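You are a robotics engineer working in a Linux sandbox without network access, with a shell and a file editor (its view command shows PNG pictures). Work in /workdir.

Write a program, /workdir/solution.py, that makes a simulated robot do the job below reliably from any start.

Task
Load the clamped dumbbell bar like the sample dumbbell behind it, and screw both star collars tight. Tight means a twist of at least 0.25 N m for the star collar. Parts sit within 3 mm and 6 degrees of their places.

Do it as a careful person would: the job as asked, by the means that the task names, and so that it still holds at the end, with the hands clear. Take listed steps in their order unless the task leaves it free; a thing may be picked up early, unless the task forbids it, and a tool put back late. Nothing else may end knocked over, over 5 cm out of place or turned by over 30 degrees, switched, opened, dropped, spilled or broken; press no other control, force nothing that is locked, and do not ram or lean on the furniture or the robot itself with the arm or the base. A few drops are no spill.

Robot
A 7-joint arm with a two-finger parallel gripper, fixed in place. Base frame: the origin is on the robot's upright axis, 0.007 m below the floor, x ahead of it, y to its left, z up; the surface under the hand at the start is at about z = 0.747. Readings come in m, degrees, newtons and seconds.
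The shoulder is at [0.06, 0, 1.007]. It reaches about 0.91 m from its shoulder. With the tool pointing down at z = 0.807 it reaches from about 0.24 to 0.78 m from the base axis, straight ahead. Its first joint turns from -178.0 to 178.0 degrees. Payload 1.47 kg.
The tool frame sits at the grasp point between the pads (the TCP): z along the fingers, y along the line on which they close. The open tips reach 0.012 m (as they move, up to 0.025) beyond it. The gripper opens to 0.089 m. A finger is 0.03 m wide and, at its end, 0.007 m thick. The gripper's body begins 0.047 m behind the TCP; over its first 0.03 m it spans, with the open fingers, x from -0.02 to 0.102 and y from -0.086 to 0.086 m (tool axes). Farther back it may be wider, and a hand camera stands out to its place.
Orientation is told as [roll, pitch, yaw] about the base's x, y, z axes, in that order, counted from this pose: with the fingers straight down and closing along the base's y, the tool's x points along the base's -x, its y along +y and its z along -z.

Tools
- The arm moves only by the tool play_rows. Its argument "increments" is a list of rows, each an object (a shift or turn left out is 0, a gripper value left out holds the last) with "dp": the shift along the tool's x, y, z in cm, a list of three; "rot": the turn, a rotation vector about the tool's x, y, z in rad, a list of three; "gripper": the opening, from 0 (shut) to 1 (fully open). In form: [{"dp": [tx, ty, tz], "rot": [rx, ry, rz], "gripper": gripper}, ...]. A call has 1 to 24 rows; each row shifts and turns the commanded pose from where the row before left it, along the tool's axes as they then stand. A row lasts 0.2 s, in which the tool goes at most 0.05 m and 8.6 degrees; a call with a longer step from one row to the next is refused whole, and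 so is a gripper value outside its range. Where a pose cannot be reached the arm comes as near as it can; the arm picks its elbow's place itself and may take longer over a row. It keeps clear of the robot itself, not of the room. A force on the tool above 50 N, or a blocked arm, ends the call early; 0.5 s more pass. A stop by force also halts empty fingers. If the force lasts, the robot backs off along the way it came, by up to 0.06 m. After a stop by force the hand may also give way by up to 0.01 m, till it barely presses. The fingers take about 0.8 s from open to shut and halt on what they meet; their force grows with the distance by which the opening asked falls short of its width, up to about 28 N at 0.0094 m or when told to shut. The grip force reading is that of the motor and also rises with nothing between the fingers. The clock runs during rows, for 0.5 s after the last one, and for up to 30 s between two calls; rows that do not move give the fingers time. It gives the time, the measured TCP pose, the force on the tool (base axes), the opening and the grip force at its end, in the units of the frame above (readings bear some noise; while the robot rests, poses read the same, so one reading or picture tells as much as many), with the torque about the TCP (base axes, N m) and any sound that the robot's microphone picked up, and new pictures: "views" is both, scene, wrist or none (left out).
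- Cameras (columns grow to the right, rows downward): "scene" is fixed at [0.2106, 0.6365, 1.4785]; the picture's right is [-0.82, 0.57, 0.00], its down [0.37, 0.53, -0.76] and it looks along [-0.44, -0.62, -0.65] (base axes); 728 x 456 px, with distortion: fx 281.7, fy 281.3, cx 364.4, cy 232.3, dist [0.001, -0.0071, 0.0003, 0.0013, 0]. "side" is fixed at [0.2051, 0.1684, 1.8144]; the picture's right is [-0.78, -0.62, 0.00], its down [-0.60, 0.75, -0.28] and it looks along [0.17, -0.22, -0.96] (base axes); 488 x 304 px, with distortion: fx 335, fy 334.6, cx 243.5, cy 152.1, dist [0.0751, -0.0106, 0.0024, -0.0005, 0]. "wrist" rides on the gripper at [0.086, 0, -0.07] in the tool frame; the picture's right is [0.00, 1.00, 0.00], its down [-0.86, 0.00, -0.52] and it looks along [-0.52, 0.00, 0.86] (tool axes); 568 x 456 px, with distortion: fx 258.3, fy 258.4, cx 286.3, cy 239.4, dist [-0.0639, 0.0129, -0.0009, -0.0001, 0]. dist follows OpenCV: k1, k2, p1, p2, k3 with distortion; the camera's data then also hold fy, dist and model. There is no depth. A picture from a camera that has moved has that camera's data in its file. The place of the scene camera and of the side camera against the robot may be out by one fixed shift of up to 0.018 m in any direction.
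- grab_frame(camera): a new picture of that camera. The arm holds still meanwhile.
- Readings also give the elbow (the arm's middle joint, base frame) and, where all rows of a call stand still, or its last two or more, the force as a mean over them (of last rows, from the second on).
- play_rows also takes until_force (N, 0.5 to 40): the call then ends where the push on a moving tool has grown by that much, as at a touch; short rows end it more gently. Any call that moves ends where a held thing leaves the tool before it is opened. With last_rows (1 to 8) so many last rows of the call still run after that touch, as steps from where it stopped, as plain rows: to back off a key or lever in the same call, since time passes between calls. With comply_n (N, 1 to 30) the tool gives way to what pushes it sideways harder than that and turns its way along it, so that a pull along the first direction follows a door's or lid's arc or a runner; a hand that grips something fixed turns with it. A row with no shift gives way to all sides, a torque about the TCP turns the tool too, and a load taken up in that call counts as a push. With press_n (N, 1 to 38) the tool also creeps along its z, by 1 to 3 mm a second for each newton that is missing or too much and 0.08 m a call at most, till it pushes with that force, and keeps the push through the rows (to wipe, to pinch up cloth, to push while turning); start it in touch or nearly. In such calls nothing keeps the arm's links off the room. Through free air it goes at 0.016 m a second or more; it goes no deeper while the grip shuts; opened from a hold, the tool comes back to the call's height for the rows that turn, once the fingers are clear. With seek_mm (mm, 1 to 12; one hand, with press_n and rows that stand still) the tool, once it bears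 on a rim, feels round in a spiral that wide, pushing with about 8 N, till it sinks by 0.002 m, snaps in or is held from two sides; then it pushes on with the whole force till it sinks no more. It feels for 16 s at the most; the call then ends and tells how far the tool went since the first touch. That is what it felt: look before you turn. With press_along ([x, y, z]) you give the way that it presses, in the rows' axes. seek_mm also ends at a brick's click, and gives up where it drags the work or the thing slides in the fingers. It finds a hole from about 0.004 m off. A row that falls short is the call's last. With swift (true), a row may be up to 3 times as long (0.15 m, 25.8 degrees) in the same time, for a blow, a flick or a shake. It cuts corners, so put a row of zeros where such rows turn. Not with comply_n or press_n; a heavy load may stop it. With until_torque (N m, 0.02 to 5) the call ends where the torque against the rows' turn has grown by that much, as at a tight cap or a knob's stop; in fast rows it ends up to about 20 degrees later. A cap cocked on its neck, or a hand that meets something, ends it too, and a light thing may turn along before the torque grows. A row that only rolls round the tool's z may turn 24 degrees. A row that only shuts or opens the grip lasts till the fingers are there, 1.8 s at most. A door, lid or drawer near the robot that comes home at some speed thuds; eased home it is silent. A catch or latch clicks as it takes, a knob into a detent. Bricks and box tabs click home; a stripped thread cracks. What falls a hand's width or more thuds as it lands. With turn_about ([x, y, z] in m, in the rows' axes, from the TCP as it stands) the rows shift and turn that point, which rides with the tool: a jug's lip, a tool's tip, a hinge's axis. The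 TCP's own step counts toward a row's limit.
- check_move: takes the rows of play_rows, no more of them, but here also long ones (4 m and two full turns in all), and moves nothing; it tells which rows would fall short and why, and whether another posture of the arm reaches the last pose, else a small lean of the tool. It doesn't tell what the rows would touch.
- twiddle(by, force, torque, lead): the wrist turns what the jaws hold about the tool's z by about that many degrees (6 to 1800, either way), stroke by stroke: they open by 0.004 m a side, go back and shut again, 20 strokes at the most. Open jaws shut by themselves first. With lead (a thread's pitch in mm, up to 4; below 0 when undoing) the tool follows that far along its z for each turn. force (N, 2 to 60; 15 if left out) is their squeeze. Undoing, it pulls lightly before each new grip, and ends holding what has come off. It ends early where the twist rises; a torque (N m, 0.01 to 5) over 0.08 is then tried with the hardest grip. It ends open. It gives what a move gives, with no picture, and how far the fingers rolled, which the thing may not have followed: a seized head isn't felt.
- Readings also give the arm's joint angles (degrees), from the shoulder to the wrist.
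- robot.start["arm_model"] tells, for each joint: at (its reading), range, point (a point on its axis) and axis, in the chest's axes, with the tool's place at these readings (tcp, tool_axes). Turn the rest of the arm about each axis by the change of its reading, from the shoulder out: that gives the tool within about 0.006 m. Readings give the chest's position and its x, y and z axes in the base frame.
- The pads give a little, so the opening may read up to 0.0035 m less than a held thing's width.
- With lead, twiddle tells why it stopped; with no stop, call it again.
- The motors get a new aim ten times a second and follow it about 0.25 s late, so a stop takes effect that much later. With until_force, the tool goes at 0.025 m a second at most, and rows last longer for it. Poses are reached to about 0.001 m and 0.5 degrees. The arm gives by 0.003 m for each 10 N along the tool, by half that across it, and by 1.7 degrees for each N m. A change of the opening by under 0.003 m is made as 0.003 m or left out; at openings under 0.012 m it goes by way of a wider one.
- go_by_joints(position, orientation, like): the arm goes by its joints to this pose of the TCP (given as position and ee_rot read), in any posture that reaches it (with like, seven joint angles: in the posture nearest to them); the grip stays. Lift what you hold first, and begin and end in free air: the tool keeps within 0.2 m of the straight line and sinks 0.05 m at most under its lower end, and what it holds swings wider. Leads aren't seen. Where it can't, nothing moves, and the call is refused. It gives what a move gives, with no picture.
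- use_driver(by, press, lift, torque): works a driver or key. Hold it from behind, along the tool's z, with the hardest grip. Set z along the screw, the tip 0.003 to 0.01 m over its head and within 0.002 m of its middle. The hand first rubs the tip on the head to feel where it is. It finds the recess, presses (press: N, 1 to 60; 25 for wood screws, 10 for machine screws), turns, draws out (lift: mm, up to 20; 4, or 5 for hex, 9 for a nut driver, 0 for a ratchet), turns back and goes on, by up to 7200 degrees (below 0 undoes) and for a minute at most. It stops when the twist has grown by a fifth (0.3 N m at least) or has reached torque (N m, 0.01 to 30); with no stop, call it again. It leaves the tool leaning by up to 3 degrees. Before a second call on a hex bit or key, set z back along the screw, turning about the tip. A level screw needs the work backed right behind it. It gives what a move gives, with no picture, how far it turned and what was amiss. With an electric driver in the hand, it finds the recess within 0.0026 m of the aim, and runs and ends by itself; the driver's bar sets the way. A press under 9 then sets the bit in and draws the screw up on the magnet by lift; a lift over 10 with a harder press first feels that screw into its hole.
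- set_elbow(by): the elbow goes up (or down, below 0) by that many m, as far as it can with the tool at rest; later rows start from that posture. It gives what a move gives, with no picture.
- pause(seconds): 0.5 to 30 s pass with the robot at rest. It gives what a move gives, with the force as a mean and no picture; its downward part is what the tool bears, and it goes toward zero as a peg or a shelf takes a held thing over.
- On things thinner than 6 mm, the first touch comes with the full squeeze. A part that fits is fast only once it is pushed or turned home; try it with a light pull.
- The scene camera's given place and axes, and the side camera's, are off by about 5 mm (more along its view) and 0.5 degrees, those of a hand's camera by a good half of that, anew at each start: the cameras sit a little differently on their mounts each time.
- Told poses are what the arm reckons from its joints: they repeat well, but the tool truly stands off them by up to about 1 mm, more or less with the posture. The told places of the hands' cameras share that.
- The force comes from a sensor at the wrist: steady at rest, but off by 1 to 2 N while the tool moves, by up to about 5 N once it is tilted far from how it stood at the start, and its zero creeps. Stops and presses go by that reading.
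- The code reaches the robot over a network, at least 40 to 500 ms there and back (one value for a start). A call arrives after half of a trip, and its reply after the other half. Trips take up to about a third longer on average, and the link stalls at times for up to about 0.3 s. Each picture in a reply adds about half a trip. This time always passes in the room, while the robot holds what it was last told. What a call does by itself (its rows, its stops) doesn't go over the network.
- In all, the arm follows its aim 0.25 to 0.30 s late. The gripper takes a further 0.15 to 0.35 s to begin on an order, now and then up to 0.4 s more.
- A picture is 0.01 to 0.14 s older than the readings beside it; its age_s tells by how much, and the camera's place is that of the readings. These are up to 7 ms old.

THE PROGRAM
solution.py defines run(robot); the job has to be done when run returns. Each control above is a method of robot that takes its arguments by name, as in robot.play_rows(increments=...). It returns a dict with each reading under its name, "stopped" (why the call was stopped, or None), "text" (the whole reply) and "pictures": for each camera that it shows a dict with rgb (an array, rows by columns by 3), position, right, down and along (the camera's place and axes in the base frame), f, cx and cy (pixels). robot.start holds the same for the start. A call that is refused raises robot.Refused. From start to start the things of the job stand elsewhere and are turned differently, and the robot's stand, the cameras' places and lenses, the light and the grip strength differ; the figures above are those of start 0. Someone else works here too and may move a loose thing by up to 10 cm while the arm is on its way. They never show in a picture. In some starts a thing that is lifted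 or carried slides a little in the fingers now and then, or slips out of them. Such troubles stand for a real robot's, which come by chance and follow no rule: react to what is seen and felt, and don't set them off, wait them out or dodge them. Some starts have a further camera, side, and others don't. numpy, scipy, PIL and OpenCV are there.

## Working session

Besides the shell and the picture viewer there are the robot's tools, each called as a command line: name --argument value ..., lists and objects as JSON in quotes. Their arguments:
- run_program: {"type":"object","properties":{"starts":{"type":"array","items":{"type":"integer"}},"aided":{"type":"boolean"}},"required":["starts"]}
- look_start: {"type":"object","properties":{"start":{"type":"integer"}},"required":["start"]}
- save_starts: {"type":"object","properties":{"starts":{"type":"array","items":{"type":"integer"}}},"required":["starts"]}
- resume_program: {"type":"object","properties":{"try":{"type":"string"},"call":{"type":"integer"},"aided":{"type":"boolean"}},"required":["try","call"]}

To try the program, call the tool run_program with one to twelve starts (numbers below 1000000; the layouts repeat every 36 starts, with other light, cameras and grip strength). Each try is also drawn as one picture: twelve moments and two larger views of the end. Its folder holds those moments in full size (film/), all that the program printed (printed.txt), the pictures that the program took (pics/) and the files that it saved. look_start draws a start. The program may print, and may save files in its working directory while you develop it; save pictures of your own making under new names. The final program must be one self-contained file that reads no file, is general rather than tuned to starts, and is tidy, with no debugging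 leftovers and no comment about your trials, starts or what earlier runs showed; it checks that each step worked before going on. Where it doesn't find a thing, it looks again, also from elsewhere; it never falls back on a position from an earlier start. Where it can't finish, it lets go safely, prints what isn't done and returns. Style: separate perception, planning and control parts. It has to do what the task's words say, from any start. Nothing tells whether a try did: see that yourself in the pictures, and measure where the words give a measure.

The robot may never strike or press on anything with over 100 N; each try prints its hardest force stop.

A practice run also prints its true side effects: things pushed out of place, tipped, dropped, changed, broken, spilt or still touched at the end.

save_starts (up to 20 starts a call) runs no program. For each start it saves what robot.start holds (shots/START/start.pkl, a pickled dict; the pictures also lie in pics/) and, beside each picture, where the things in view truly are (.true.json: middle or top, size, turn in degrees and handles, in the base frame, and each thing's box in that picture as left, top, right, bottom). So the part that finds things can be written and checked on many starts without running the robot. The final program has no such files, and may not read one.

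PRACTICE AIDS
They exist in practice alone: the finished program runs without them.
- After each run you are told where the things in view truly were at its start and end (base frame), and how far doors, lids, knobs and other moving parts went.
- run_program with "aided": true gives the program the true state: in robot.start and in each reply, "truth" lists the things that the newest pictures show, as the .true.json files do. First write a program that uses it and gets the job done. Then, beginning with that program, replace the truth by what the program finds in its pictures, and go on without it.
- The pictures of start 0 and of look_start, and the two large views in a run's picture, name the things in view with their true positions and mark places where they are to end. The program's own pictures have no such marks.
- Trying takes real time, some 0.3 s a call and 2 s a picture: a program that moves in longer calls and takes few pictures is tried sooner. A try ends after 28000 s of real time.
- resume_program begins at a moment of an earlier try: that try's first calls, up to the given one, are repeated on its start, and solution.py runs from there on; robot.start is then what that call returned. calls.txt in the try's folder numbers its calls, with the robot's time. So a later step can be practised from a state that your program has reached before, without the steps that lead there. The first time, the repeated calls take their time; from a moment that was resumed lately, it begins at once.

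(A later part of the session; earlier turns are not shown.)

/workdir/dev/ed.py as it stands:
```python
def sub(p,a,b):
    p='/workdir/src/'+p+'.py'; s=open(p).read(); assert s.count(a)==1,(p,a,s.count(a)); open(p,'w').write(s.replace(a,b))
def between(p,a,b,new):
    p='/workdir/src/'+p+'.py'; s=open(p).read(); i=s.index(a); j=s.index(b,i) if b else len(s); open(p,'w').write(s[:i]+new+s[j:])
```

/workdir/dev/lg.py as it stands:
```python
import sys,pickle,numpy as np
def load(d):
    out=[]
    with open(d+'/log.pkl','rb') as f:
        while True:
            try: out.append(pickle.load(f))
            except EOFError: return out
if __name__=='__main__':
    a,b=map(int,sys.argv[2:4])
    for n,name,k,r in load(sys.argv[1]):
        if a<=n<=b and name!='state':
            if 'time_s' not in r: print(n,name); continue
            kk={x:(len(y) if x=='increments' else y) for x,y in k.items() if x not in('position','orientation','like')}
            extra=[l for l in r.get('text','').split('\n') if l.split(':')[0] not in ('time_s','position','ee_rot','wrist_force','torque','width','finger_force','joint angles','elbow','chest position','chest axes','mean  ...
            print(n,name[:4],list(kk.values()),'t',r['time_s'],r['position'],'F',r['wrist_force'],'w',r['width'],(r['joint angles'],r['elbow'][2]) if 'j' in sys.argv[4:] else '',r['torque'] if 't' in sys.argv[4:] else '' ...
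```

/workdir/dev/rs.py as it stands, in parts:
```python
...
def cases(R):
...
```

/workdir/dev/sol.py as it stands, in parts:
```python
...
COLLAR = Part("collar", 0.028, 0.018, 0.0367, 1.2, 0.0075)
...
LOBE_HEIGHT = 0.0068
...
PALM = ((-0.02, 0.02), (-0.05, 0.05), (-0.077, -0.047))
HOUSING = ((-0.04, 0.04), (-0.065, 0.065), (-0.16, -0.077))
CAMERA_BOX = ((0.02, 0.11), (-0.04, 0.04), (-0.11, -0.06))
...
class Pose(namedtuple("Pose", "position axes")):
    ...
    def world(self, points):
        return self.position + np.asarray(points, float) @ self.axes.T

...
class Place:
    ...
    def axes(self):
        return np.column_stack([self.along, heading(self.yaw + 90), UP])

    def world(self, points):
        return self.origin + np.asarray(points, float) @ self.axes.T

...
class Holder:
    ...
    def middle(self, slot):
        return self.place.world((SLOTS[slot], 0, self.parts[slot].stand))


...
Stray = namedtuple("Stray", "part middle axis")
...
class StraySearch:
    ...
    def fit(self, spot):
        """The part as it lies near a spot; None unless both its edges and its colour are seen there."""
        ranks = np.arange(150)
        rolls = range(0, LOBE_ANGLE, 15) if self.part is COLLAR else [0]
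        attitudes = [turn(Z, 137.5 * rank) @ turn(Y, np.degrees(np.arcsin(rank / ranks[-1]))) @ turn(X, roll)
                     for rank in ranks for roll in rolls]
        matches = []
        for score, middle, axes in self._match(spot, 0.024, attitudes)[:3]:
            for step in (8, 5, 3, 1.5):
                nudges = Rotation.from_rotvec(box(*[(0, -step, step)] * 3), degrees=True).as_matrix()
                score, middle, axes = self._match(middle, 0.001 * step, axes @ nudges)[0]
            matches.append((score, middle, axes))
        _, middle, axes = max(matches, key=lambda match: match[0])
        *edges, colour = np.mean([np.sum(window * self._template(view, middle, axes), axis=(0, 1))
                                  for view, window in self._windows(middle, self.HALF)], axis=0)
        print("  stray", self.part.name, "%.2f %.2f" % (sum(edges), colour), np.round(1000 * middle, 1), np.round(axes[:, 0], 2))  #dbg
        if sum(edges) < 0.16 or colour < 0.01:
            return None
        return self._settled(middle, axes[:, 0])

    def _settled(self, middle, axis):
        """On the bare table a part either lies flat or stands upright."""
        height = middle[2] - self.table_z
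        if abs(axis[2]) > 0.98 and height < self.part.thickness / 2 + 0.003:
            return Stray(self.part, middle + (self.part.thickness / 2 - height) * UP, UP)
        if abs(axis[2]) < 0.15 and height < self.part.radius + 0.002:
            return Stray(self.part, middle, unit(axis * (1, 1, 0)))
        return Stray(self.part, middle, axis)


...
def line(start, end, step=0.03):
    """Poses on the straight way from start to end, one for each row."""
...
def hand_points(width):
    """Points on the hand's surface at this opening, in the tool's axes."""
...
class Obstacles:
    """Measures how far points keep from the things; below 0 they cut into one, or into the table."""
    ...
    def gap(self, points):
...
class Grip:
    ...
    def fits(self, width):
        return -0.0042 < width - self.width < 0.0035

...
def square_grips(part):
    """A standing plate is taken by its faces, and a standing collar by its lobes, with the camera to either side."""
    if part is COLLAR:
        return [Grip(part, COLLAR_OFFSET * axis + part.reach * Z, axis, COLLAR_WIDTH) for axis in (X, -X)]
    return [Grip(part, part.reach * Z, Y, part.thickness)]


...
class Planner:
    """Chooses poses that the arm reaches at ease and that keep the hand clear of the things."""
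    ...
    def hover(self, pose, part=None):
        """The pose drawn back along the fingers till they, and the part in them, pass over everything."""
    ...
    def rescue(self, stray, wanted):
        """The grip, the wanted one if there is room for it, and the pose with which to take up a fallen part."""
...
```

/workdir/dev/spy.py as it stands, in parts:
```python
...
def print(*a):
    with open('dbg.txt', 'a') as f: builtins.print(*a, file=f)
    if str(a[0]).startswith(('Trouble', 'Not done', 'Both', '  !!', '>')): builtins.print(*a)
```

run_program --starts '[104,105,106,107,108,109]' --aided true

```text
start 104: the program ran to its end; ended at 964 s after 404 calls; force stops 0; side effects: db left was dropped, not set down; db left was dropped, not set down; db left was dropped, not set down; db left was dropped, not set down; picture: runs/029_start104/film.png
truly, at the start (base frame, m): red weight plate middle [0.213, 0.506, 0.798], turned 28.0 degrees; red weight plate middle [0.151, 0.623, 0.798], turned 28.0 degrees; blue weight plate middle [0.254, 0.428, 0.787], turned 28.0 degrees; blue weight plate middle [0.172, 0.584, 0.787], turned 28.0 degrees; yellow weight plate middle [0.233, 0.467, 0.779], turned 28.0 degrees; red weight plate middle [0.36, 0.28, 0.798], turned 56.0 degrees; red weight plate middle [0.469, 0.206, 0.798], turned 56.0 degrees; blue weight plate middle [0.323, 0.305, 0.787], turned 56.0 degrees; blue weight plate middle [0.433, 0.231, 0.787], turned 56.0 degrees; yellow weight plate middle [0.506, 0.182, 0.779], turned 56.0 degrees; star collar middle [0.192, 0.545, 0.778], turned -62.0 degrees; star collar middle [0.396, 0.256, 0.778], turned -32.0 degrees; slotted plate holder middle [0.415, 0.243, 0.755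], turned -34.0 degrees
truly, at the end (base frame, m): red weight plate middle [0.437, 0.457, 0.836], turned -126.0 degrees; red weight plate middle [0.149, 0.618, 0.798], turned 26.0 degrees; blue weight plate middle [0.248, 0.421, 0.787], turned 26.0 degrees; blue weight plate middle [0.541, 0.639, 0.747], turned -114.0 degrees; yellow weight plate middle [0.444, 0.451, 0.836], turned 52.0 degrees; red weight plate middle [0.35, 0.273, 0.798], turned 58.0 degrees; red weight plate middle [0.462, 0.202, 0.798], turned 57.0 degrees; blue weight plate middle [0.314, 0.298, 0.787], turned 57.0 degrees; blue weight plate middle [0.425, 0.226, 0.787], turned 57.0 degrees; yellow weight plate middle [0.499, 0.179, 0.779], turned 57.0 degrees; star collar middle [0.492, 0.416, 0.837], turned -127.0 degrees; star collar middle [0.387, 0.249, 0.778], turned -83.0 degrees; slotted plate holder middle [0.406, 0.237, 0.755], turned -33.0 degrees; sample dumbbell middle [0.51, 0.644, 0.789], turned -30.0 degrees; slotted plate holder middle [0.198, 0.519, 0.755], turned -64.0 degrees; sample sign middle [0.59, 0.778, 0.823], turned -36.0 degrees
  !! call 43 t 78.2 None {'heard': 'thud'}
> dropped at [110.  79. 253.] call 43
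Trouble in red: test drop.
> done red
> dropped at [-98.  -7. 238.] call 105
Trouble in blue: test drop.
Trouble in blue: there is no room to take up the fallen blue part.
Trouble in blue: there is no room to take up the fallen blue part.
> FAILED blue
  !! call 162 t 353.9 None {'heard': 'thud'}
> dropped at [ 74.  96. 230.] call 162
Trouble in yellow: test drop.
> done yellow
Trouble in collar: things stay in the way.
  !! call 289 t 632.3 None {'heard': 'thud'}
> dropped at [-39.   3. 195.] call 289
Trouble in collar: test drop.
> done collar

start 105: the program ran to its end; ended at 751 s after 326 calls; force stops 0; side effects: db right was dropped, not set down; db right was dropped, not set down; db right was dropped, not set down; picture: runs/029_start105/film.png
truly, at the start (base frame, m): red weight plate middle [0.205, 0.472, 0.8], turned 74.0 degrees; red weight plate middle [0.078, 0.508, 0.8], turned 74.0 degrees; blue weight plate middle [0.289, 0.448, 0.789], turned 74.0 degrees; blue weight plate middle [0.12, 0.496, 0.789], turned 74.0 degrees; yellow weight plate middle [0.247, 0.46, 0.782], turned 74.0 degrees; red weight plate middle [0.606, 0.333, 0.8], turned 13.0 degrees; red weight plate middle [0.636, 0.205, 0.8], turned 13.0 degrees; blue weight plate middle [0.595, 0.376, 0.789], turned 13.0 degrees; blue weight plate middle [0.626, 0.247, 0.789], turned 13.0 degrees; yellow weight plate middle [0.646, 0.162, 0.782], turned 13.0 degrees; star collar middle [0.163, 0.484, 0.781], turned -15.0 degrees; star collar middle [0.616, 0.29, 0.781], turned -75.0 degrees; slotted plate holder middle [0.184, 0.478, 0.757], turned -16.0 degrees
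truly, at the end (base frame, m): red weight plate middle [0.205, 0.472, 0.8], turned 74.0 degrees; red weight plate middle [0.078, 0.508, 0.8], turned 74.0 degrees; blue weight plate middle [0.289, 0.448, 0.789], turned 74.0 degrees; blue weight plate middle [0.12, 0.496, 0.789], turned 74.0 degrees; yellow weight plate middle [0.247, 0.46, 0.782], turned 74.0 degrees; red weight plate middle [0.38, 0.501, 0.839], turned 50.0 degrees; red weight plate middle [0.636, 0.205, 0.801], turned 13.0 degrees; blue weight plate middle [0.373, 0.508, 0.839], turned 49.0 degrees; blue weight plate middle [0.626, 0.243, 0.79], turned 59.0 degrees; yellow weight plate middle [0.357, 0.523, 0.749], turned 141.0 degrees; star collar middle [0.163, 0.484, 0.781], turned -15.0 degrees; star collar middle [0.619, 0.274, 0.776], turned 101.0 degrees; slotted plate holder middle [0.621, 0.269, 0.757], turned -77.0 degrees; sample dumbbell middle [0.546, 0.629, 0.792], turned -50.0 degrees
  !! call 40 t 71.0 None {'heard': 'thud'}
> dropped at [-204.  -30.  253.] call 40
Trouble in red: test drop.
> done red
  !! call 102 t 216.4 None {'heard': 'thud'}
> dropped at [154.  -0. 238.] call 102
Trouble in blue: test drop.
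> done blue
  !! call 194 t 438.1 None {'heard': 'thud'}
> dropped at [154.   0. 229.] call 194
Trouble in yellow: test drop.
Trouble in yellow: there is no room to take up the fallen yellow part.
Trouble in yellow: there is no room to take up the fallen yellow part.
> FAILED yellow
> dropped at [-247.   -1.  195.] call 263
Trouble in collar: test drop.
Trouble in collar: the fingers closed to 8 mm.
Trouble in collar: the fingers closed to 8 mm.
> FAILED collar

start 106: the program ran to its end; ended at 1462 s after 573 calls; force stops 0; side effects: none; picture: runs/029_start106/film.png
truly, at the start (base frame, m): red weight plate middle [0.17, 0.504, 0.793], turned 39.0 degrees; red weight plate middle [0.087, 0.606, 0.793], turned 39.0 degrees; blue weight plate middle [0.225, 0.435, 0.782], turned 39.0 degrees; blue weight plate middle [0.114, 0.572, 0.782], turned 39.0 degrees; yellow weight plate middle [0.198, 0.469, 0.774], turned 39.0 degrees; red weight plate middle [0.354, 0.305, 0.793], turned 67.0 degrees; red weight plate middle [0.475, 0.254, 0.793], turned 67.0 degrees; blue weight plate middle [0.313, 0.322, 0.782], turned 67.0 degrees; blue weight plate middle [0.435, 0.271, 0.782], turned 67.0 degrees; yellow weight plate middle [0.516, 0.237, 0.774], turned 67.0 degrees; star collar middle [0.142, 0.538, 0.773], turned -50.0 degrees; star collar middle [0.394, 0.288, 0.773], turned -21.0 degrees; slotted plate holder middle [0.156, 0.521, 0.75], turned -51.0 degrees
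truly, at the end (base frame, m): red weight plate middle [0.417, 0.463, 0.831], turned -124.0 degrees; red weight plate middle [0.086, 0.606, 0.793], turned 39.0 degrees; blue weight plate middle [0.426, 0.458, 0.831], turned 56.0 degrees; blue weight plate middle [0.114, 0.572, 0.782], turned 39.0 degrees; yellow weight plate middle [0.433, 0.453, 0.831], turned 56.0 degrees; red weight plate middle [0.354, 0.305, 0.793], turned 67.0 degrees; red weight plate middle [0.475, 0.254, 0.793], turned 67.0 degrees; blue weight plate middle [0.313, 0.322, 0.782], turned 67.0 degrees; blue weight plate middle [0.435, 0.271, 0.782], turned 67.0 degrees; yellow weight plate middle [0.516, 0.237, 0.774], turned 67.0 degrees; star collar middle [0.599, 0.327, 0.746], turned 101.0 degrees; star collar middle [0.394, 0.288, 0.773], turned -21.0 degrees; slotted plate holder middle [0.414, 0.279, 0.75], turned -23.0 degrees; sample sign middle [0.613, 0.702, 0.818], turned -21.0 degrees; sample dumbbell middle [0.415, 0.645, 0.784], turned -31.0 degrees
  !! call 39 t 73.6 None {'heard': 'thud'}
> dropped at [153. 104. 253.] call 39
Trouble in red: test drop.
> done red
> dropped at [ 68. 131. 237.] call 104
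Trouble in blue: test drop.
  !! call 140 t 300.6 stopped in row 24: the held thing left the tool; the commanded pose is now the measured one {'heard': 'thud'}
Trouble in blue: the part has slipped out of the fingers.
> done blue
> dropped at [111. 117. 132.] call 234
Trouble in yellow: test drop.
> done yellow
> dropped at [204.  89. 124.] call 299
Trouble in collar: test drop.
Trouble in collar: the fallen collar part is not to be seen.
  !! call 570 t 1458.4 stopped in row 9: the held thing left the tool; the commanded pose is now the measured one {}
Trouble in collar: the part has slipped out of the fingers.
> FAILED collar

start 107: the program ran to its end; ended at 1540 s after 600 calls; force stops 0; side effects: db left was dropped, not set down; db left was dropped, not set down; db left was dropped, not set down; picture: runs/029_start107/film.png
truly, at the start (base frame, m): red weight plate middle [0.15, 0.501, 0.791], turned 39.0 degrees; red weight plate middle [0.068, 0.604, 0.791], turned 39.0 degrees; blue weight plate middle [0.205, 0.432, 0.78], turned 39.0 degrees; blue weight plate middle [0.095, 0.57, 0.78], turned 39.0 degrees; yellow weight plate middle [0.178, 0.466, 0.772], turned 39.0 degrees; red weight plate middle [0.393, 0.248, 0.791], turned 46.0 degrees; red weight plate middle [0.488, 0.156, 0.791], turned 46.0 degrees; blue weight plate middle [0.362, 0.279, 0.78], turned 46.0 degrees; blue weight plate middle [0.456, 0.187, 0.78], turned 46.0 degrees; yellow weight plate middle [0.519, 0.125, 0.772], turned 46.0 degrees; star collar middle [0.123, 0.535, 0.772], turned -51.0 degrees; star collar middle [0.425, 0.217, 0.772], turned -43.0 degrees; slotted plate holder middle [0.44, 0.202, 0.748], turned -44.0 degrees
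truly, at the end (base frame, m): red weight plate middle [0.423, 0.402, 0.83], turned -131.0 degrees; red weight plate middle [0.068, 0.604, 0.792], turned 39.0 degrees; blue weight plate middle [0.43, 0.396, 0.83], turned -131.0 degrees; blue weight plate middle [0.095, 0.57, 0.781], turned 39.0 degrees; yellow weight plate middle [0.437, 0.39, 0.83], turned -131.0 degrees; red weight plate middle [0.393, 0.248, 0.792], turned 46.0 degrees; red weight plate middle [0.488, 0.156, 0.792], turned 46.0 degrees; blue weight plate middle [0.362, 0.279, 0.78], turned 45.0 degrees; blue weight plate middle [0.456, 0.187, 0.781], turned 46.0 degrees; yellow weight plate middle [0.519, 0.125, 0.773], turned 46.0 degrees; star collar middle [0.475, 0.358, 0.831], turned -131.0 degrees; star collar middle [0.425, 0.217, 0.772], turned -43.0 degrees; slotted plate holder middle [0.44, 0.202, 0.748], turned -44.0 degrees; sample dumbbell middle [0.477, 0.589, 0.783], turned -53.0 degrees; sample sign middle [0.624, 0.682, 0.816], turned -44.0 degrees; slotted plate holder middle [0.136, 0.518, 0.748], turned -51.0 degrees
truly, parts that move: ball washer crank turns from 0 (shut) to 360 (open) degrees: 0 at the start, 0 to 0 on the way, 0 at the end
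  !! call 46 t 83.1 None {'heard': 'thud'}
> dropped at [-156.   -0.  253.] call 46
Trouble in red: test drop.
> done red
  !! call 131 t 284.3 None {'heard': 'thud'}
> dropped at [-127.    5.  237.] call 131
Trouble in blue: test drop.
> done blue
  !! call 220 t 503.4 None {'heard': 'thud'}
> dropped at [152. 111. 229.] call 220
Trouble in yellow: test drop.
> done yellow
> dropped at [246.  93.  99.] call 284
Trouble in collar: test drop.
Trouble in collar: the fallen collar part is not to be seen.
> done collar

start 108: the program ran to its end; ended at 877 s after 418 calls; force stops 0; side effects: db right on the floor; db right was dropped, not set down; db right was dropped, not set down; db right was dropped, not set down; db right was dropped, not set down; picture: runs/029_start108/film.png
truly, at the start (base frame, m): red weight plate middle [0.409, 0.135, 0.802], turned -42.0 degrees; red weight plate middle [0.496, 0.234, 0.802], turned -42.0 degrees; blue weight plate middle [0.35, 0.07, 0.792], turned -42.0 degrees; blue weight plate middle [0.467, 0.201, 0.792], turned -42.0 degrees; yellow weight plate middle [0.379, 0.103, 0.784], turned -42.0 degrees; red weight plate middle [0.33, -0.144, 0.802], turned -18.0 degrees; red weight plate middle [0.289, -0.27, 0.802], turned -18.0 degrees; blue weight plate middle [0.344, -0.102, 0.792], turned -18.0 degrees; blue weight plate middle [0.303, -0.228, 0.792], turned -18.0 degrees; yellow weight plate middle [0.276, -0.311, 0.784], turned -18.0 degrees; star collar middle [0.438, 0.168, 0.783], turned -131.0 degrees; star collar middle [0.317, -0.186, 0.783], turned -107.0 degrees; slotted plate holder middle [0.423, 0.152, 0.76], turned -132.0 degrees
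truly, at the end (base frame, m): 
  !! call 44 t 76.5 None {'heard': 'thud'}
> dropped at [118.  11. 252.] call 44
Trouble in red: test drop.
Trouble in red: the fallen red part is not to be seen.
Trouble in red: the fallen red part is not to be seen.
> FAILED red
  !! call 210 t 372.9 None {'heard': 'thud'}
> dropped at [-44. 176. 237.] call 210
Trouble in blue: test drop.
> done blue
  !! call 268 t 509.4 None {'heard': 'thud'}
> dropped at [154.   1. 230.] call 268
Trouble in yellow: test drop.
Trouble in yellow: the hand met something on its way down.
Trouble in yellow: the hand met something on its way down.
> FAILED yellow
  !! call 350 t 699.2 None {'heard': 'thud'}
> dropped at [167.   1. 196.] call 350
Trouble in collar: test drop.
Trouble in collar: the hand met something on its way down.
Trouble in collar: the hand met something on its way down.
> FAILED collar

start 109: the program ran to its end; ended at 1188 s after 417 calls; force stops 0; side effects: db left was dropped, not set down; db left was dropped, not set down; db left was dropped, not set down; picture: runs/029_start109/film.png
truly, at the start (base frame, m): red weight plate middle [0.438, 0.145, 0.8], turned -18.0 degrees; red weight plate middle [0.478, 0.271, 0.8], turned -18.0 degrees; blue weight plate middle [0.411, 0.061, 0.789], turned -18.0 degrees; blue weight plate middle [0.464, 0.229, 0.789], turned -18.0 degrees; yellow weight plate middle [0.424, 0.103, 0.781], turned -18.0 degrees; red weight plate middle [0.335, -0.092, 0.8], turned 20.0 degrees; red weight plate middle [0.381, -0.216, 0.8], turned 20.0 degrees; blue weight plate middle [0.32, -0.051, 0.789], turned 20.0 degrees; blue weight plate middle [0.365, -0.175, 0.789], turned 20.0 degrees; yellow weight plate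 middle [0.396, -0.257, 0.781], turned 20.0 degrees; star collar middle [0.451, 0.187, 0.78], turned -107.0 degrees; star collar middle [0.35, -0.133, 0.78], turned -68.0 degrees; slotted plate holder middle [0.444, 0.166, 0.757], turned -108.0 degrees; slotted plate holder middle [0.358, -0.154, 0.757], turned -70.0 degrees; sample dumbbell middle [0.623, -0.12, 0.791], turned -107.0 degrees
truly, at the end (base frame, m): red weight plate middle [0.522, -0.065, 0.838], turned -8.0 degrees; red weight plate middle [0.478, 0.27, 0.8], turned -18.0 degrees; blue weight plate middle [0.411, 0.061, 0.789], turned -18.0 degrees; blue weight plate middle [0.521, -0.075, 0.838], turned -8.0 degrees; yellow weight plate middle [0.52, -0.083, 0.838], turned 172.0 degrees; red weight plate middle [0.335, -0.092, 0.8], turned 20.0 degrees; red weight plate middle [0.38, -0.216, 0.8], turned 20.0 degrees; blue weight plate middle [0.32, -0.051, 0.789], turned 20.0 degrees; blue weight plate middle [0.365, -0.175, 0.789], turned 20.0 degrees; yellow weight plate middle [0.397, -0.257, 0.781], turned 20.0 degrees; star collar middle [0.512, -0.133, 0.839], turned 172.0 degrees; star collar middle [0.35, -0.133, 0.78], turned -71.0 degrees; sample dumbbell middle [0.623, -0.12, 0.791], turned -107.0 degrees; slotted plate holder middle [0.358, -0.154, 0.757], turned -70.0 degrees; sample sign middle [0.864, -0.148, 0.825], turned -100.0 degrees; slotted plate holder middle [0.444, 0.166, 0.757], turned -108.0 degrees
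  !! call 40 t 93.5 None {'heard': 'thud'}
> dropped at [-112.    5.  252.] call 40
Trouble in red: test drop.
> done red
> dropped at [207. 100. 189.] call 145
Trouble in blue: test drop.
> done blue
  !! call 237 t 654.2 None {'heard': 'thud'}
> dropped at [ 76. 122. 229.] call 237
Trouble in yellow: test drop.
> done yellow
  !! call 299 t 821.3 None {'heard': 'thud'}
> dropped at [171. 106. 195.] call 299
Trouble in collar: test drop.
> done collar
```

```bash
cd /workdir && dev/py dev/rs.py runs/029_start10[45678]; grep -h -E "rescue|set down|^>|Trouble" runs/029_start10[79]/dbg.txt | cut -c1-110
```

```text
104 46 red 0.36 0.33 [133.  95.  56.] el1 err [1. 0. 0.] 90 axis[0. 1. 0.] w11 down1 [66, 70, 81] OK
104 108 blue 0.28 0.19 [ -50. -208.    4.] el90 err [-0.  0.  0.] 180 none [124, 126, 128] there is no room to take up the 
104 131 blue 0.28 0.19 [ -50. -208.    4.] el90 err [ 0. -0.  0.] 180 none [145, 147, 149] there is no room to take up the 
104 165 yellow 0.45 0.40 [ 94. 113.  36.] el1 err [ 0. -0.  0.] 90 axis[0. 1. 0.] w8 down1 [189, 193, 204] OK
104 292 collar 0.34 0.12 [-92.  53.   9.] el90 err [ 0. -0.  1.] 0 axis[-0.8 -0.   0.6] w14 down52 [358, 360, 364] OK
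105 43 red 0.38 0.29 [-206.  -33.   56.] el0 err [-0.  0. -0.] 90 axis[0. 1. 0.] w11 down0 [65, 69, 78] OK
105 105 blue 0.38 0.37 [264.   6.  37.] el0 err [-0.  0.  0.] 90 axis[0. 1. 0.] w9 down0 [155, 159, 170] OK
105 197 yellow 0.65 0.49 [107.   1.   4.] el90 err [-0. -1.  0.] 180 none [215, 217, 221] there is no room to take up the 
105 224 yellow 0.66 0.50 [108.   0.   4.] el90 err [-0. -0.  0.] 180 none [246, 248, 252] there is no room to take up the 
105 266 collar 0.58 0.15 [-253.    5.   30.] el64 err [-1. -1. -1.] 155 axis[-0.7 -0.   0.7] w14 down19 [284, 286, 290] the fingers closed to 8 mm.
105 298 collar 0.56 0.13 [-252.    4.   29.] el67 err [-1. -1. -1.] 157 axis[-0.6 -0.   0.8] w14 down12 [312, 314, 318] the fingers closed to 8 mm.
106 42 red 0.38 0.35 [154. 108.  56.] el0 err [ 0.  1. -0.] 90 axis[0. 1. 0.] w11 down0 [65, 69, 81] OK
106 107 blue 0.41 0.32 [ 68. 126.  45.] el0 err [-0.  1. -0.] 90 axis[0. 1. 0.] w9 down0 [128, 130, 134] the part has slipped out of the 
106 143 blue 0.38 0.38 [-268.  -26.   37.] el1 err [ 0. -0.  0.] 90 axis[0. 1. 0.] w9 down1 [200, 204, 213] OK
106 237 yellow 0.46 0.43 [111. 117.  38.] el0 err [-0.  1.  0.] 90 axis[0. 1. 0.] w8 down0 [262, 266, 277] OK
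106 302 collar 0.62 0.07 [180.  96.  29.] el74 err [ 0.  1. -2.] 164 axis[-0.8 -0.   0.6] w53 down36 [439, 441, 443] the fallen collar part is not to
107 49 red 0.37 0.34 [-236.  -80.   49.] el0 err [-1. -0.  2.] 90 axis[0. 1. 0.] w11 down0 [94, 98, 107] OK
107 134 blue 0.38 0.39 [-249.  -87.   37.] el1 err [-1. -1.  1.] 90 axis[0. 1. 0.] w9 down1 [186, 190, 199] OK
107 223 yellow 0.44 0.39 [156. 110.  37.] el9 err [-1. -2.  1.] 80 axis[0. 1. 0.] w8 down9 [246, 248, 262] OK
107 287 collar 0.24 0.11 [239.  95.  34.] el5 err [-0. -1. -1.] 90 axis[0. 1. 0.] w18 down30 [438, 440, 444] the fallen collar part is not to
108 213 blue 0.40 0.32 [-45. 176.  44.] el2 err None None axis[0. 1. 0.] w9 down2 [232, 234, 245] OK
108 271 yellow 0.83 0.95 [190.   4.   4.] el90 err None None axis[-0.7 -0.   0.7] w16 down45 [294, 296, 300] the hand met something on its wa
108 307 yellow 0.82 0.94 [190.   4.   4.] el90 err None None axis[-0.7 -0.   0.7] w16 down45 [324, 326, 330] the hand met something on its wa
108 353 collar 0.35 0.31 [193.   3.   9.] el90 err None None axis[-0.7 -0.   0.7] w14 down45 [376, 378, 382] the hand met something on its wa
108 388 collar 0.35 0.31 [193.   3.   9.] el90 err None None axis[-0.7 -0.   0.7] w14 down45 [405, 407, 411] the hand met something on its wa
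> dropped at [-156.   -0.  253.] call 46
Trouble in red: test drop.
  rescue [34.  0. 44.] [0. 1. 0.] w=10.8
  set down [-0.1 -0.3  1.7] [ 0.8  0.1 -2.2]
  rescue [ 0.  0. 45.] [0. 1. 0.] w=10.8
> done red
> dropped at [-127.    5.  237.] call 131
Trouble in blue: test drop.
  rescue [-14.   0.  15.] [-0.79 -0.    0.62] w=74.1
  set down [ 0.6 -0.6 -0.2] [ 0.3 -0.1 -1.7]
  rescue [ 0.  0. 42.] [0. 1. 0.] w=8.7
> done blue
> dropped at [152. 111. 229.] call 220
Trouble in yellow: test drop.
  rescue [ 0.  0. 42.] [0. 1. 0.] w=8.1
> done yellow
> dropped at [246.  93.  99.] call 284
Trouble in collar: test drop.
  rescue [ 0.  0. 33.] [0. 1. 0.] w=18.0
  set down [ 0.   0.4 -2.8] [ 0.1 -0.2  0.6]
Trouble in collar: the fallen collar part is not to be seen.
  rescue [8. 0. 8.] [1. 0. 0.] w=50.1
> done collar
> dropped at [-112.    5.  252.] call 40
Trouble in red: test drop.
  rescue [-15. -27.  22.] [-0.79 -0.    0.62] w=35.2
  set down [ 1.3 -0.4  0.1] [ 0.7  0.1 -1.3]
  rescue [ 0.  0. 45.] [0. 1. 0.] w=11.3
> done red
> dropped at [207. 100. 189.] call 145
Trouble in blue: test drop.
  rescue [-14.   0.  15.] [-0.79 -0.    0.62] w=73.6
  set down [-0.3  0.5 -0.3] [-0.2  0.1 -1.3]
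  rescue [ 0.  0. 42.] [0. 1. 0.] w=8.7
> done blue
> dropped at [ 76. 122. 229.] call 237
Trouble in yellow: test drop.
  rescue [ 0.  0. 42.] [0. 1. 0.] w=8.0
> done yellow
> dropped at [171. 106. 195.] call 299
Trouble in collar: test drop.
  rescue [-13.   0.  16.] [-0.79 -0.    0.62] w=49.9
  set down [0.2 0.5 0.7] [0.1 0.4 0.5]
  rescue [8. 0. 8.] [1. 0. 0.] w=49.9
> done collar
```

```bash
cd /workdir && dev/py dev/lg.py runs/029_start108 300 308 j t | cut -c1-420; echo; sed -n '/dropped at \[204/,$p' runs/029_start106/dbg.txt | cut -c1-120 | head -50
```

```text
300 grab_frame
301 play [24] t 579.5 [0.5351, 0.2096, 0.9329] F [-0.3, 0.5, 0.3] w 0.0259 ([47.5, 18.9, -11.0, 102.9, -32.5, 72.9, 120.9], 1.267) [-0.05, 0.0, -0.01] 
302 play [1] t 580.4 [0.5352, 0.2095, 0.9328] F [-0.4, 0.6, 0.2] w 0.0259 ([47.5, 18.9, -11.0, 102.9, -32.5, 72.9, 120.8], 1.267) [-0.07, -0.01, -0.01] 
303 play [24, 6] t 585.8 [0.559, 0.143, 0.8352] F [-0.5, 0.8, 0.4] w 0.0259 ([44.2, 27.0, -14.7, 110.6, -40.8, 59.6, 127.3], 1.245) [-0.06, -0.01, 0.0] 
304 play [14, 6] t 587.8 [0.5652, 0.1296, 0.8175] F [-0.3, 0.3, 1.8] w 0.0259 ([43.2, 29.1, -15.5, 111.1, -42.1, 57.0, 128.4], 1.239) [0.07, 0.08, 0.0] ["stopped in row 7: the force on the tool changed by as much as was asked; the commanded pose now lies on the row's line, as far along as the tool got"]
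305 play [1] t 589.5 [0.5653, 0.131, 0.8183] F [0.3, 0.0, 5.2] w 0.0318 ([43.5, 29.0, -15.6, 111.1, -42.5, 56.9, 128.5], 1.239) [0.36, 0.25, 0.0] 
306 play [8] t 591.7 [0.5343, 0.2107, 0.93] F [-0.3, 0.7, 0.1] w 0.0318 ([47.8, 19.6, -10.8, 102.7, -33.2, 73.4, 121.6], 1.266) [-0.09, 0.0, -0.02] 
307 play [1, 12] t 592.6 [0.5343, 0.2107, 0.9299] F [-0.4, 0.8, 0.3] w 0.0318 ([47.8, 19.6, -10.8, 102.7, -33.2, 73.4, 121.6], 1.266) [-0.08, -0.01, -0.02] 
308 play [16] t 597.4 [0.6722, -0.1903, 1.0089] F [-0.4, 0.6, 0.3] w 0.0889 ([-9.6, 21.0, -10.3, 87.8, 7.7, 56.2, -16.7], 1.262) [-0.1, -0.01, -0.05] 

> dropped at [204.  89. 124.] call 299
Trouble in collar: test drop.
== t=684 call 302 collar (-1,)
  again Sample 0.99 [0.1 0.1 0. ] -0.1
  again Holder 0.96 [-0.9 -0.2  0. ] 0.2
  again Holder 0.97 [-0.   0.1  0. ] -0.0
  spot 0.30 [149. 526. 797.]
  spot 0.27 [197. 546. 747.]
  spot 0.36 [151. 528. 777.]
  stray collar 0.62 0.07 [152.1 526.  765.5] [ 0.18 -0.2  -0.96]
  rescue [-13.   0.  16.] [-0.79 -0.    0.62] w=49.9
  set down [ 0.4  0.9 -2.2] [-0.1  0.6  0.9]
  spot 0.67 [594. 381. 767.]
  spot 0.32 [374. 169. 797.]
  spot 0.67 [596. 379. 767.]
  stray collar 0.13 0.19 [594.2 379.  764.5] [-0.18  0.98 -0.03]
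  spot 0.72 [595. 378. 757.]
  spot 0.56 [703. 670. 797.]
  spot 0.71 [593. 380. 767.]
  stray collar 0.15 0.22 [593.4 378.8 763.5] [ 0.18 -0.98 -0.01]
  spot 0.63 [529. 744. 787.]
  spot 0.57 [509. 684. 747.]
  spot 0.48 [523. 734. 797.]
  stray collar 0.11 0.08 [526.7 737.9 810.5] [ 0.96 -0.26 -0.11]
  spot 0.46 [511. 678. 747.]
  stray collar 0.19 -0.06 [519.  656.5 762.3] [-0.35 -0.91 -0.21]
  spot 0.21 [386. 352. 747.]
  spot 0.68 [597. 380. 767.]
  spot 0.31 [501. 528. 787.]
  spot 0.68 [595. 378. 767.]
  stray collar 0.15 0.23 [593.  379.3 764.3] [-0.16  0.99  0.01]
  spot 0.20 [503. 550. 757.]
  stray collar 0.37 -0.05 [497.7 589.3 789.5] [-0.86  0.52  0.02]
Trouble in collar: the fallen collar part is not to be seen.
== t=1113 call 446 collar (-1,)
  again Sample 0.99 [-0.2 -0.1  0. ] 0.0
  again Holder 0.96 [0.1 0.3 0. ] -0.1
  again Holder 0.97 [0.1 0.2 0. ] -0.0
  spot 0.67 [594. 381. 767.]
  spot 0.34 [374. 169. 797.]
  spot 0.67 [592. 379. 757.]
  stray collar 0.13 0.19 [593.  379.  764.9] [ 0.17 -0.99  0.02]
  spot 0.73 [595. 378. 757.]
  spot 0.56 [703. 670. 797.]
  spot 0.70 [593. 380. 767.]
  stray collar 0.15 0.22 [593.5 379.1 763.1] [ 0.16 -0.99 -0.  ]
  spot 0.62 [529. 744. 787.]
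  spot 0.58 [509. 680. 747.]
  spot 0.42 [535. 742. 767.]
  stray collar 0.13 0.06 [527.6 731.4 760.6] [ 0.93 -0.35 -0.11]
```

```bash
cd /workdir && sed -n '/dropped at \[246/,$p' runs/029_start107/dbg.txt | cut -c1-120 | head -24; ls runs/029_start107/v3[0-6]* runs/029_start106/v3[0-7]* | xargs -n1 basename | tr '\n' ' '
```

```text
> dropped at [246.  93.  99.] call 284
Trouble in collar: test drop.
== t=648 call 287 collar (-1,)
  again Sample 0.97 [-0.1  0.3  0. ] -0.0
  again Holder 0.97 [-0.9 -0.7  0. ] 0.1
  again Holder 0.98 [-0.4 -0.   0. ] -0.0
  spot 0.57 [120. 535. 797.]
  spot 0.27 [ 96. 491. 747.]
  spot 0.53 [118. 533. 777.]
  stray collar 0.24 0.11 [120.7 533.4 771.2] [ 0.63 -0.78 -0.08]
  rescue [ 0.  0. 33.] [0. 1. 0.] w=18.0
  set down [ 0.   0.4 -2.8] [ 0.1 -0.2  0.6]
  spot 0.64 [595. 351. 767.]
  spot 0.29 [679. 567. 797.]
  spot 0.63 [593. 349. 767.]
  stray collar 0.13 0.16 [596.1 351.2 766.8] [ 1.   -0.02  0.01]
  spot 0.42 [697. 609. 787.]
  stray collar 0.14 0.17 [698.4 606.3 798.1] [-0.33  0.91 -0.24]
  spot 0.64 [592. 346. 757.]
  spot 0.62 [696. 618. 787.]
  spot 0.65 [594. 352. 767.]
  stray collar 0.13 0.16 [595.9 350.4 765.8] [1. 0. 0.]
  spot 0.57 [690. 616. 797.]
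  stray collar 0.15 0.10 [697.8 617.1 785.6] [-0.6   0.79 -0.1 ]
v304.pkl v306.pkl v310.pkl v314.pkl v316.pkl v318.pkl v320.pkl v322.pkl v344.pkl v348.pkl v350.pkl v352.pkl v356.pkl v360.pkl v362.pkl v364.pkl v366.pkl v370.pkl v372.pkl v374.pkl v378.pkl v301.pkl v303.pkl v305.pkl v307.pkl v309.pkl v324.pkl v328.pkl v330.pkl v332.pkl v336.pkl v338.pkl v340.pkl v342.pkl v344.pkl v348.pkl v350.pkl v352.pkl v356.pkl v358.pkl v360.pkl v362.pkl v364.pkl v366.pkl v368.pkl 
```

```bash
cd /workdir && tail -8 runs/029_start106/dbg.txt | cut -c1-150; dev/py dev/lg.py runs/029_start106 564 571 | cut -c1-220; dev/py - <<'E'
from rs import *
for c in cases('runs/029_start108'):
    if c['a']!=271: continue
    st,sc=c['stray'],c['scene']; P=Planner(c['reach'],sc); g,p=P.rescue(st,square_grips(st.part)[0])
    print(p.position,p.axes,[[q and q.name for q in h.parts] for h in sc.holders])
    O=Obstacles(sc.things); H=hand_points(g.opening)
    for s in line(P.hover(p,g.part),p,0.012): 
        w=s.world(H); gs=[O.gap(x[None]) for x in w]; k=np.argmin(gs); print(s.position,'%.4f'%gs[k],H[k])
    print(P.hover(p))
E
```

```text
  spot 0.68 [593. 380. 767.]
  spot 0.29 [501. 528. 787.]
  spot 0.68 [595. 382. 767.]
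  stray collar 0.16 0.24 [593.2 379.5 764.7] [-0.16  0.99  0.01]
  rescue [8. 0. 8.] [1. 0. 0.] w=49.9
  !! call 570 t 1458.4 stopped in row 9: the held thing left the tool; the commanded pose is now the measured one {}
Trouble in collar: the part has slipped out of the fingers.
> FAILED collar
564 grab_frame
565 play [6] t 1445.8 [0.5945, 0.3718, 0.9205] F [-0.5, -0.1, 1.2] w 0.0636   
566 play [24, 6] t 1451.3 [0.594, 0.3719, 0.8005] F [-0.1, 0.1, 1.0] w 0.0636   
567 play [6, 6] t 1453.2 [0.5938, 0.3721, 0.7712] F [0.0, 0.2, 1.5] w 0.0636   
568 play [1] t 1454.1 [0.594, 0.3721, 0.771] F [0.0, -0.1, 1.4] w 0.0636   
569 play [1] t 1455.9 [0.594, 0.3721, 0.7711] F [-0.2, -0.1, 1.4] w 0.0499   
570 play [13] t 1458.4 [0.5947, 0.3719, 0.8828] F [0.3, -0.2, 1.1] w 0.0   ['stopped in row 9: the held thing left the tool; the commanded pose is now the measured one']
571 play [1] t 1459.5 [0.5946, 0.3716, 0.8827] F [0.0, -0.3, 1.3] w 0.0059   
[0.573 0.105 0.779] [[ 0.242 -0.94   0.242]
 [-0.664 -0.342 -0.664]
 [ 0.707  0.    -0.707]] [['blue', 'yellow', 'red', 'collar', 'blue', 'red'], [None, 'red', 'blue', 'collar', None, None]]
[0.526 0.234 0.968] 0.0200 [-0.045 -0.045 -0.3  ]
[0.528 0.228 0.959] 0.0200 [-0.045 -0.045 -0.3  ]
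[0.531 0.221 0.949] 0.0200 [-0.045 -0.045 -0.3  ]
[0.533 0.215 0.94 ] 0.0200 [-0.045 -0.045 -0.3  ]
[0.535 0.209 0.93 ] 0.0200 [-0.045 -0.045 -0.3  ]
[0.538 0.202 0.921] 0.0200 [-0.045 -0.045 -0.3  ]
[0.54  0.196 0.911] 0.0200 [-0.045 -0.045 -0.3  ]
[0.542 0.189 0.902] 0.0200 [-0.045 -0.045 -0.3  ]
[0.545 0.183 0.892] 0.0200 [-0.045 -0.045 -0.3  ]
[0.547 0.176 0.883] 0.0200 [-0.045 -0.045 -0.3  ]
[0.549 0.17  0.874] 0.0200 [-0.045 -0.045 -0.3  ]
[0.552 0.163 0.864] 0.0200 [-0.045 -0.045 -0.3  ]
[0.554 0.157 0.855] 0.0200 [-0.045 -0.045 -0.3  ]
[0.556 0.15  0.845] 0.0200 [-0.045 -0.045 -0.3  ]
[0.559 0.144 0.836] 0.0200 [-0.04   0.022 -0.077]
[0.561 0.138 0.826] 0.0135 [-0.04   0.022 -0.077]
[0.564 0.131 0.817] 0.0112 [-0.04   0.022 -0.087]
[0.566 0.125 0.807] 0.0091 [-0.04   0.022 -0.098]
[0.568 0.118 0.798] 0.0070 [-0.04   0.022 -0.108]
[0.571 0.112 0.789] 0.0048 [-0.04   0.022 -0.118]
[0.573 0.105 0.779] 0.0025 [-0.04   0.022 -0.129]
Pose(position=array([0.535, 0.21 , 0.932]), axes=array([[ 0.277, -0.94 ,  0.201],
       [-0.76 , -0.342, -0.552],
       [ 0.588,  0.   , -0.809]]))
```

```bash
cd /workdir && ls runs/029_start108/film runs/029_start108/pics | head -30; python3 -c "
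from PIL import Image; import glob
for f in sorted(glob.glob('runs/029_start108/film/*'))[-3:]: print(f,Image.open(f).size)"
```

```text
runs/029_start108/film:
00_0s.png
01_38s.png
02_67s.png
03_108s.png
04_144s.png
05_210s.png
06_267s.png
07_374s.png
08_475s.png
09_654s.png
10_782s.png
11_877s.png

runs/029_start108/pics:
000_scene.json
000_scene.png
000_side.json
000_side.png
000_wrist.json
000_wrist.png
005_wrist.json
005_wrist.png
008_wrist.json
008_wrist.png
013_wrist.json
013_wrist.png
016_wrist.json
016_wrist.png
018_wrist.json
runs/029_start108/film/09_654s.png (640, 400)
runs/029_start108/film/10_782s.png (640, 400)
runs/029_start108/film/11_877s.png (640, 400)
```

View /workdir/runs/029_start108/film.png

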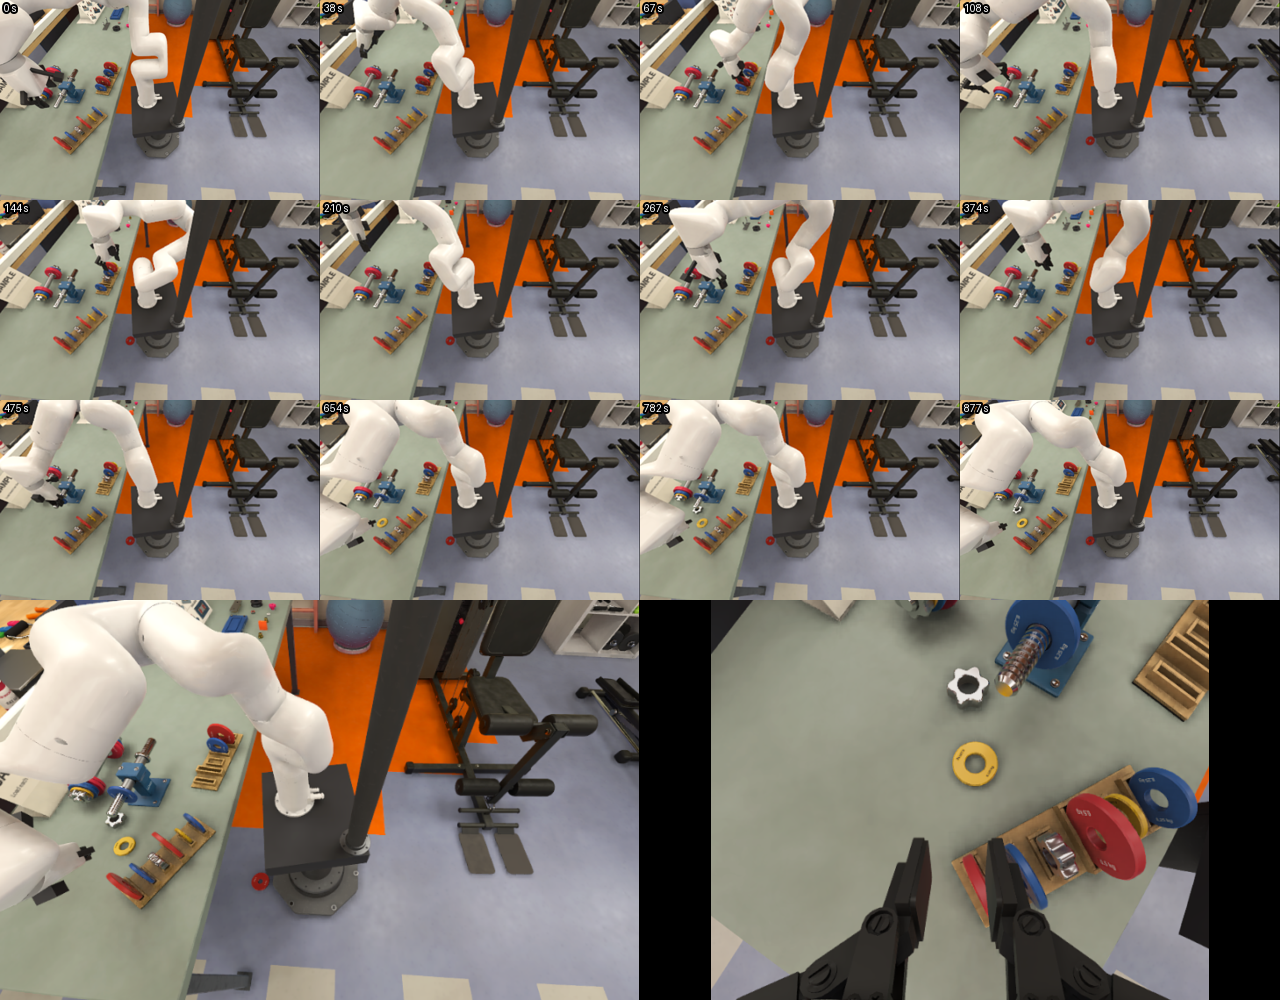

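```bash
cd /workdir && grep -n -E "room|slid|==" runs/029_start104/dbg.txt | cut -c1-140; dev/py - <<'E'
from ed import *
sub('a_head','HOUSING = ((-0.04, 0.04)','HOUSING = ((-0.055, 0.04)')
sub('n_plan','return -0.0042 < width - self.width < 0.0035','return -(LOBE_HEIGHT if self.part is COLLAR else 0.0035) < width - self.width < 0.0035')
between('d_stray','        if sum(edges) < 0.16 or colour','    def _settled','''        on_table = middle[2] < self.table_z + self.part.radius + 0.002
        if colour < 0.01 or sum(edges) + 0.4 * on_table * colour < 0.16:
            return None
        return self._settled(middle, axes[:, 0]) if on_table else Stray(self.part, middle, axes[:, 0])

''')
sub('d_stray',' and height < self.part.radius + 0.002:',':')
E
```

```text
1:== t=0 call 0 finding the things ()
9:== t=52 call 33 red (-1,)
15:== t=82 call 46 red (-1,)
28:== t=200 call 95 blue (-1,)
33:== t=228 call 108 blue (-1,)
41:Trouble in blue: there is no room to take up the fallen blue part.
42:== t=281 call 131 blue (-1,)
50:Trouble in blue: there is no room to take up the fallen blue part.
52:== t=331 call 152 yellow (-1,)
58:== t=358 call 165 yellow (-1,)
71:== t=477 call 218 collar (-1,)
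72:  room Holder [-0.0073 -0.0068  0.    ]
74:  slid w=60.5 [ 1.9  3.6 -0.2] [-0.0046 -0.0049  0.002 ]
75:  slid w=60.5 [ 4.   4.8 -0.1] [-0.0066 -0.0072  0.002 ]
77:  room Holder [-0.0045 -0.0039  0.    ]
79:  slid w=58.7 [8.4 6.7 0.1] [-0.0017 -0.0012  0.0003]
80:  slid w=58.7 [ 7.1  5.9 -0.2] [-0.0047 -0.0039  0.0003]
82:  room Holder [-0.0054 -0.0027  0.    ]
84:  slid w=58.7 [8.4 3.1 0. ] [-0.0013 -0.0013  0.0004]
85:  slid w=58.7 [ 8.8  1.5 -0.1] [-0.0045 -0.0026  0.0006]
88:== t=589 call 270 collar (-1,)
97:== t=636 call 292 collar (-1,)
```

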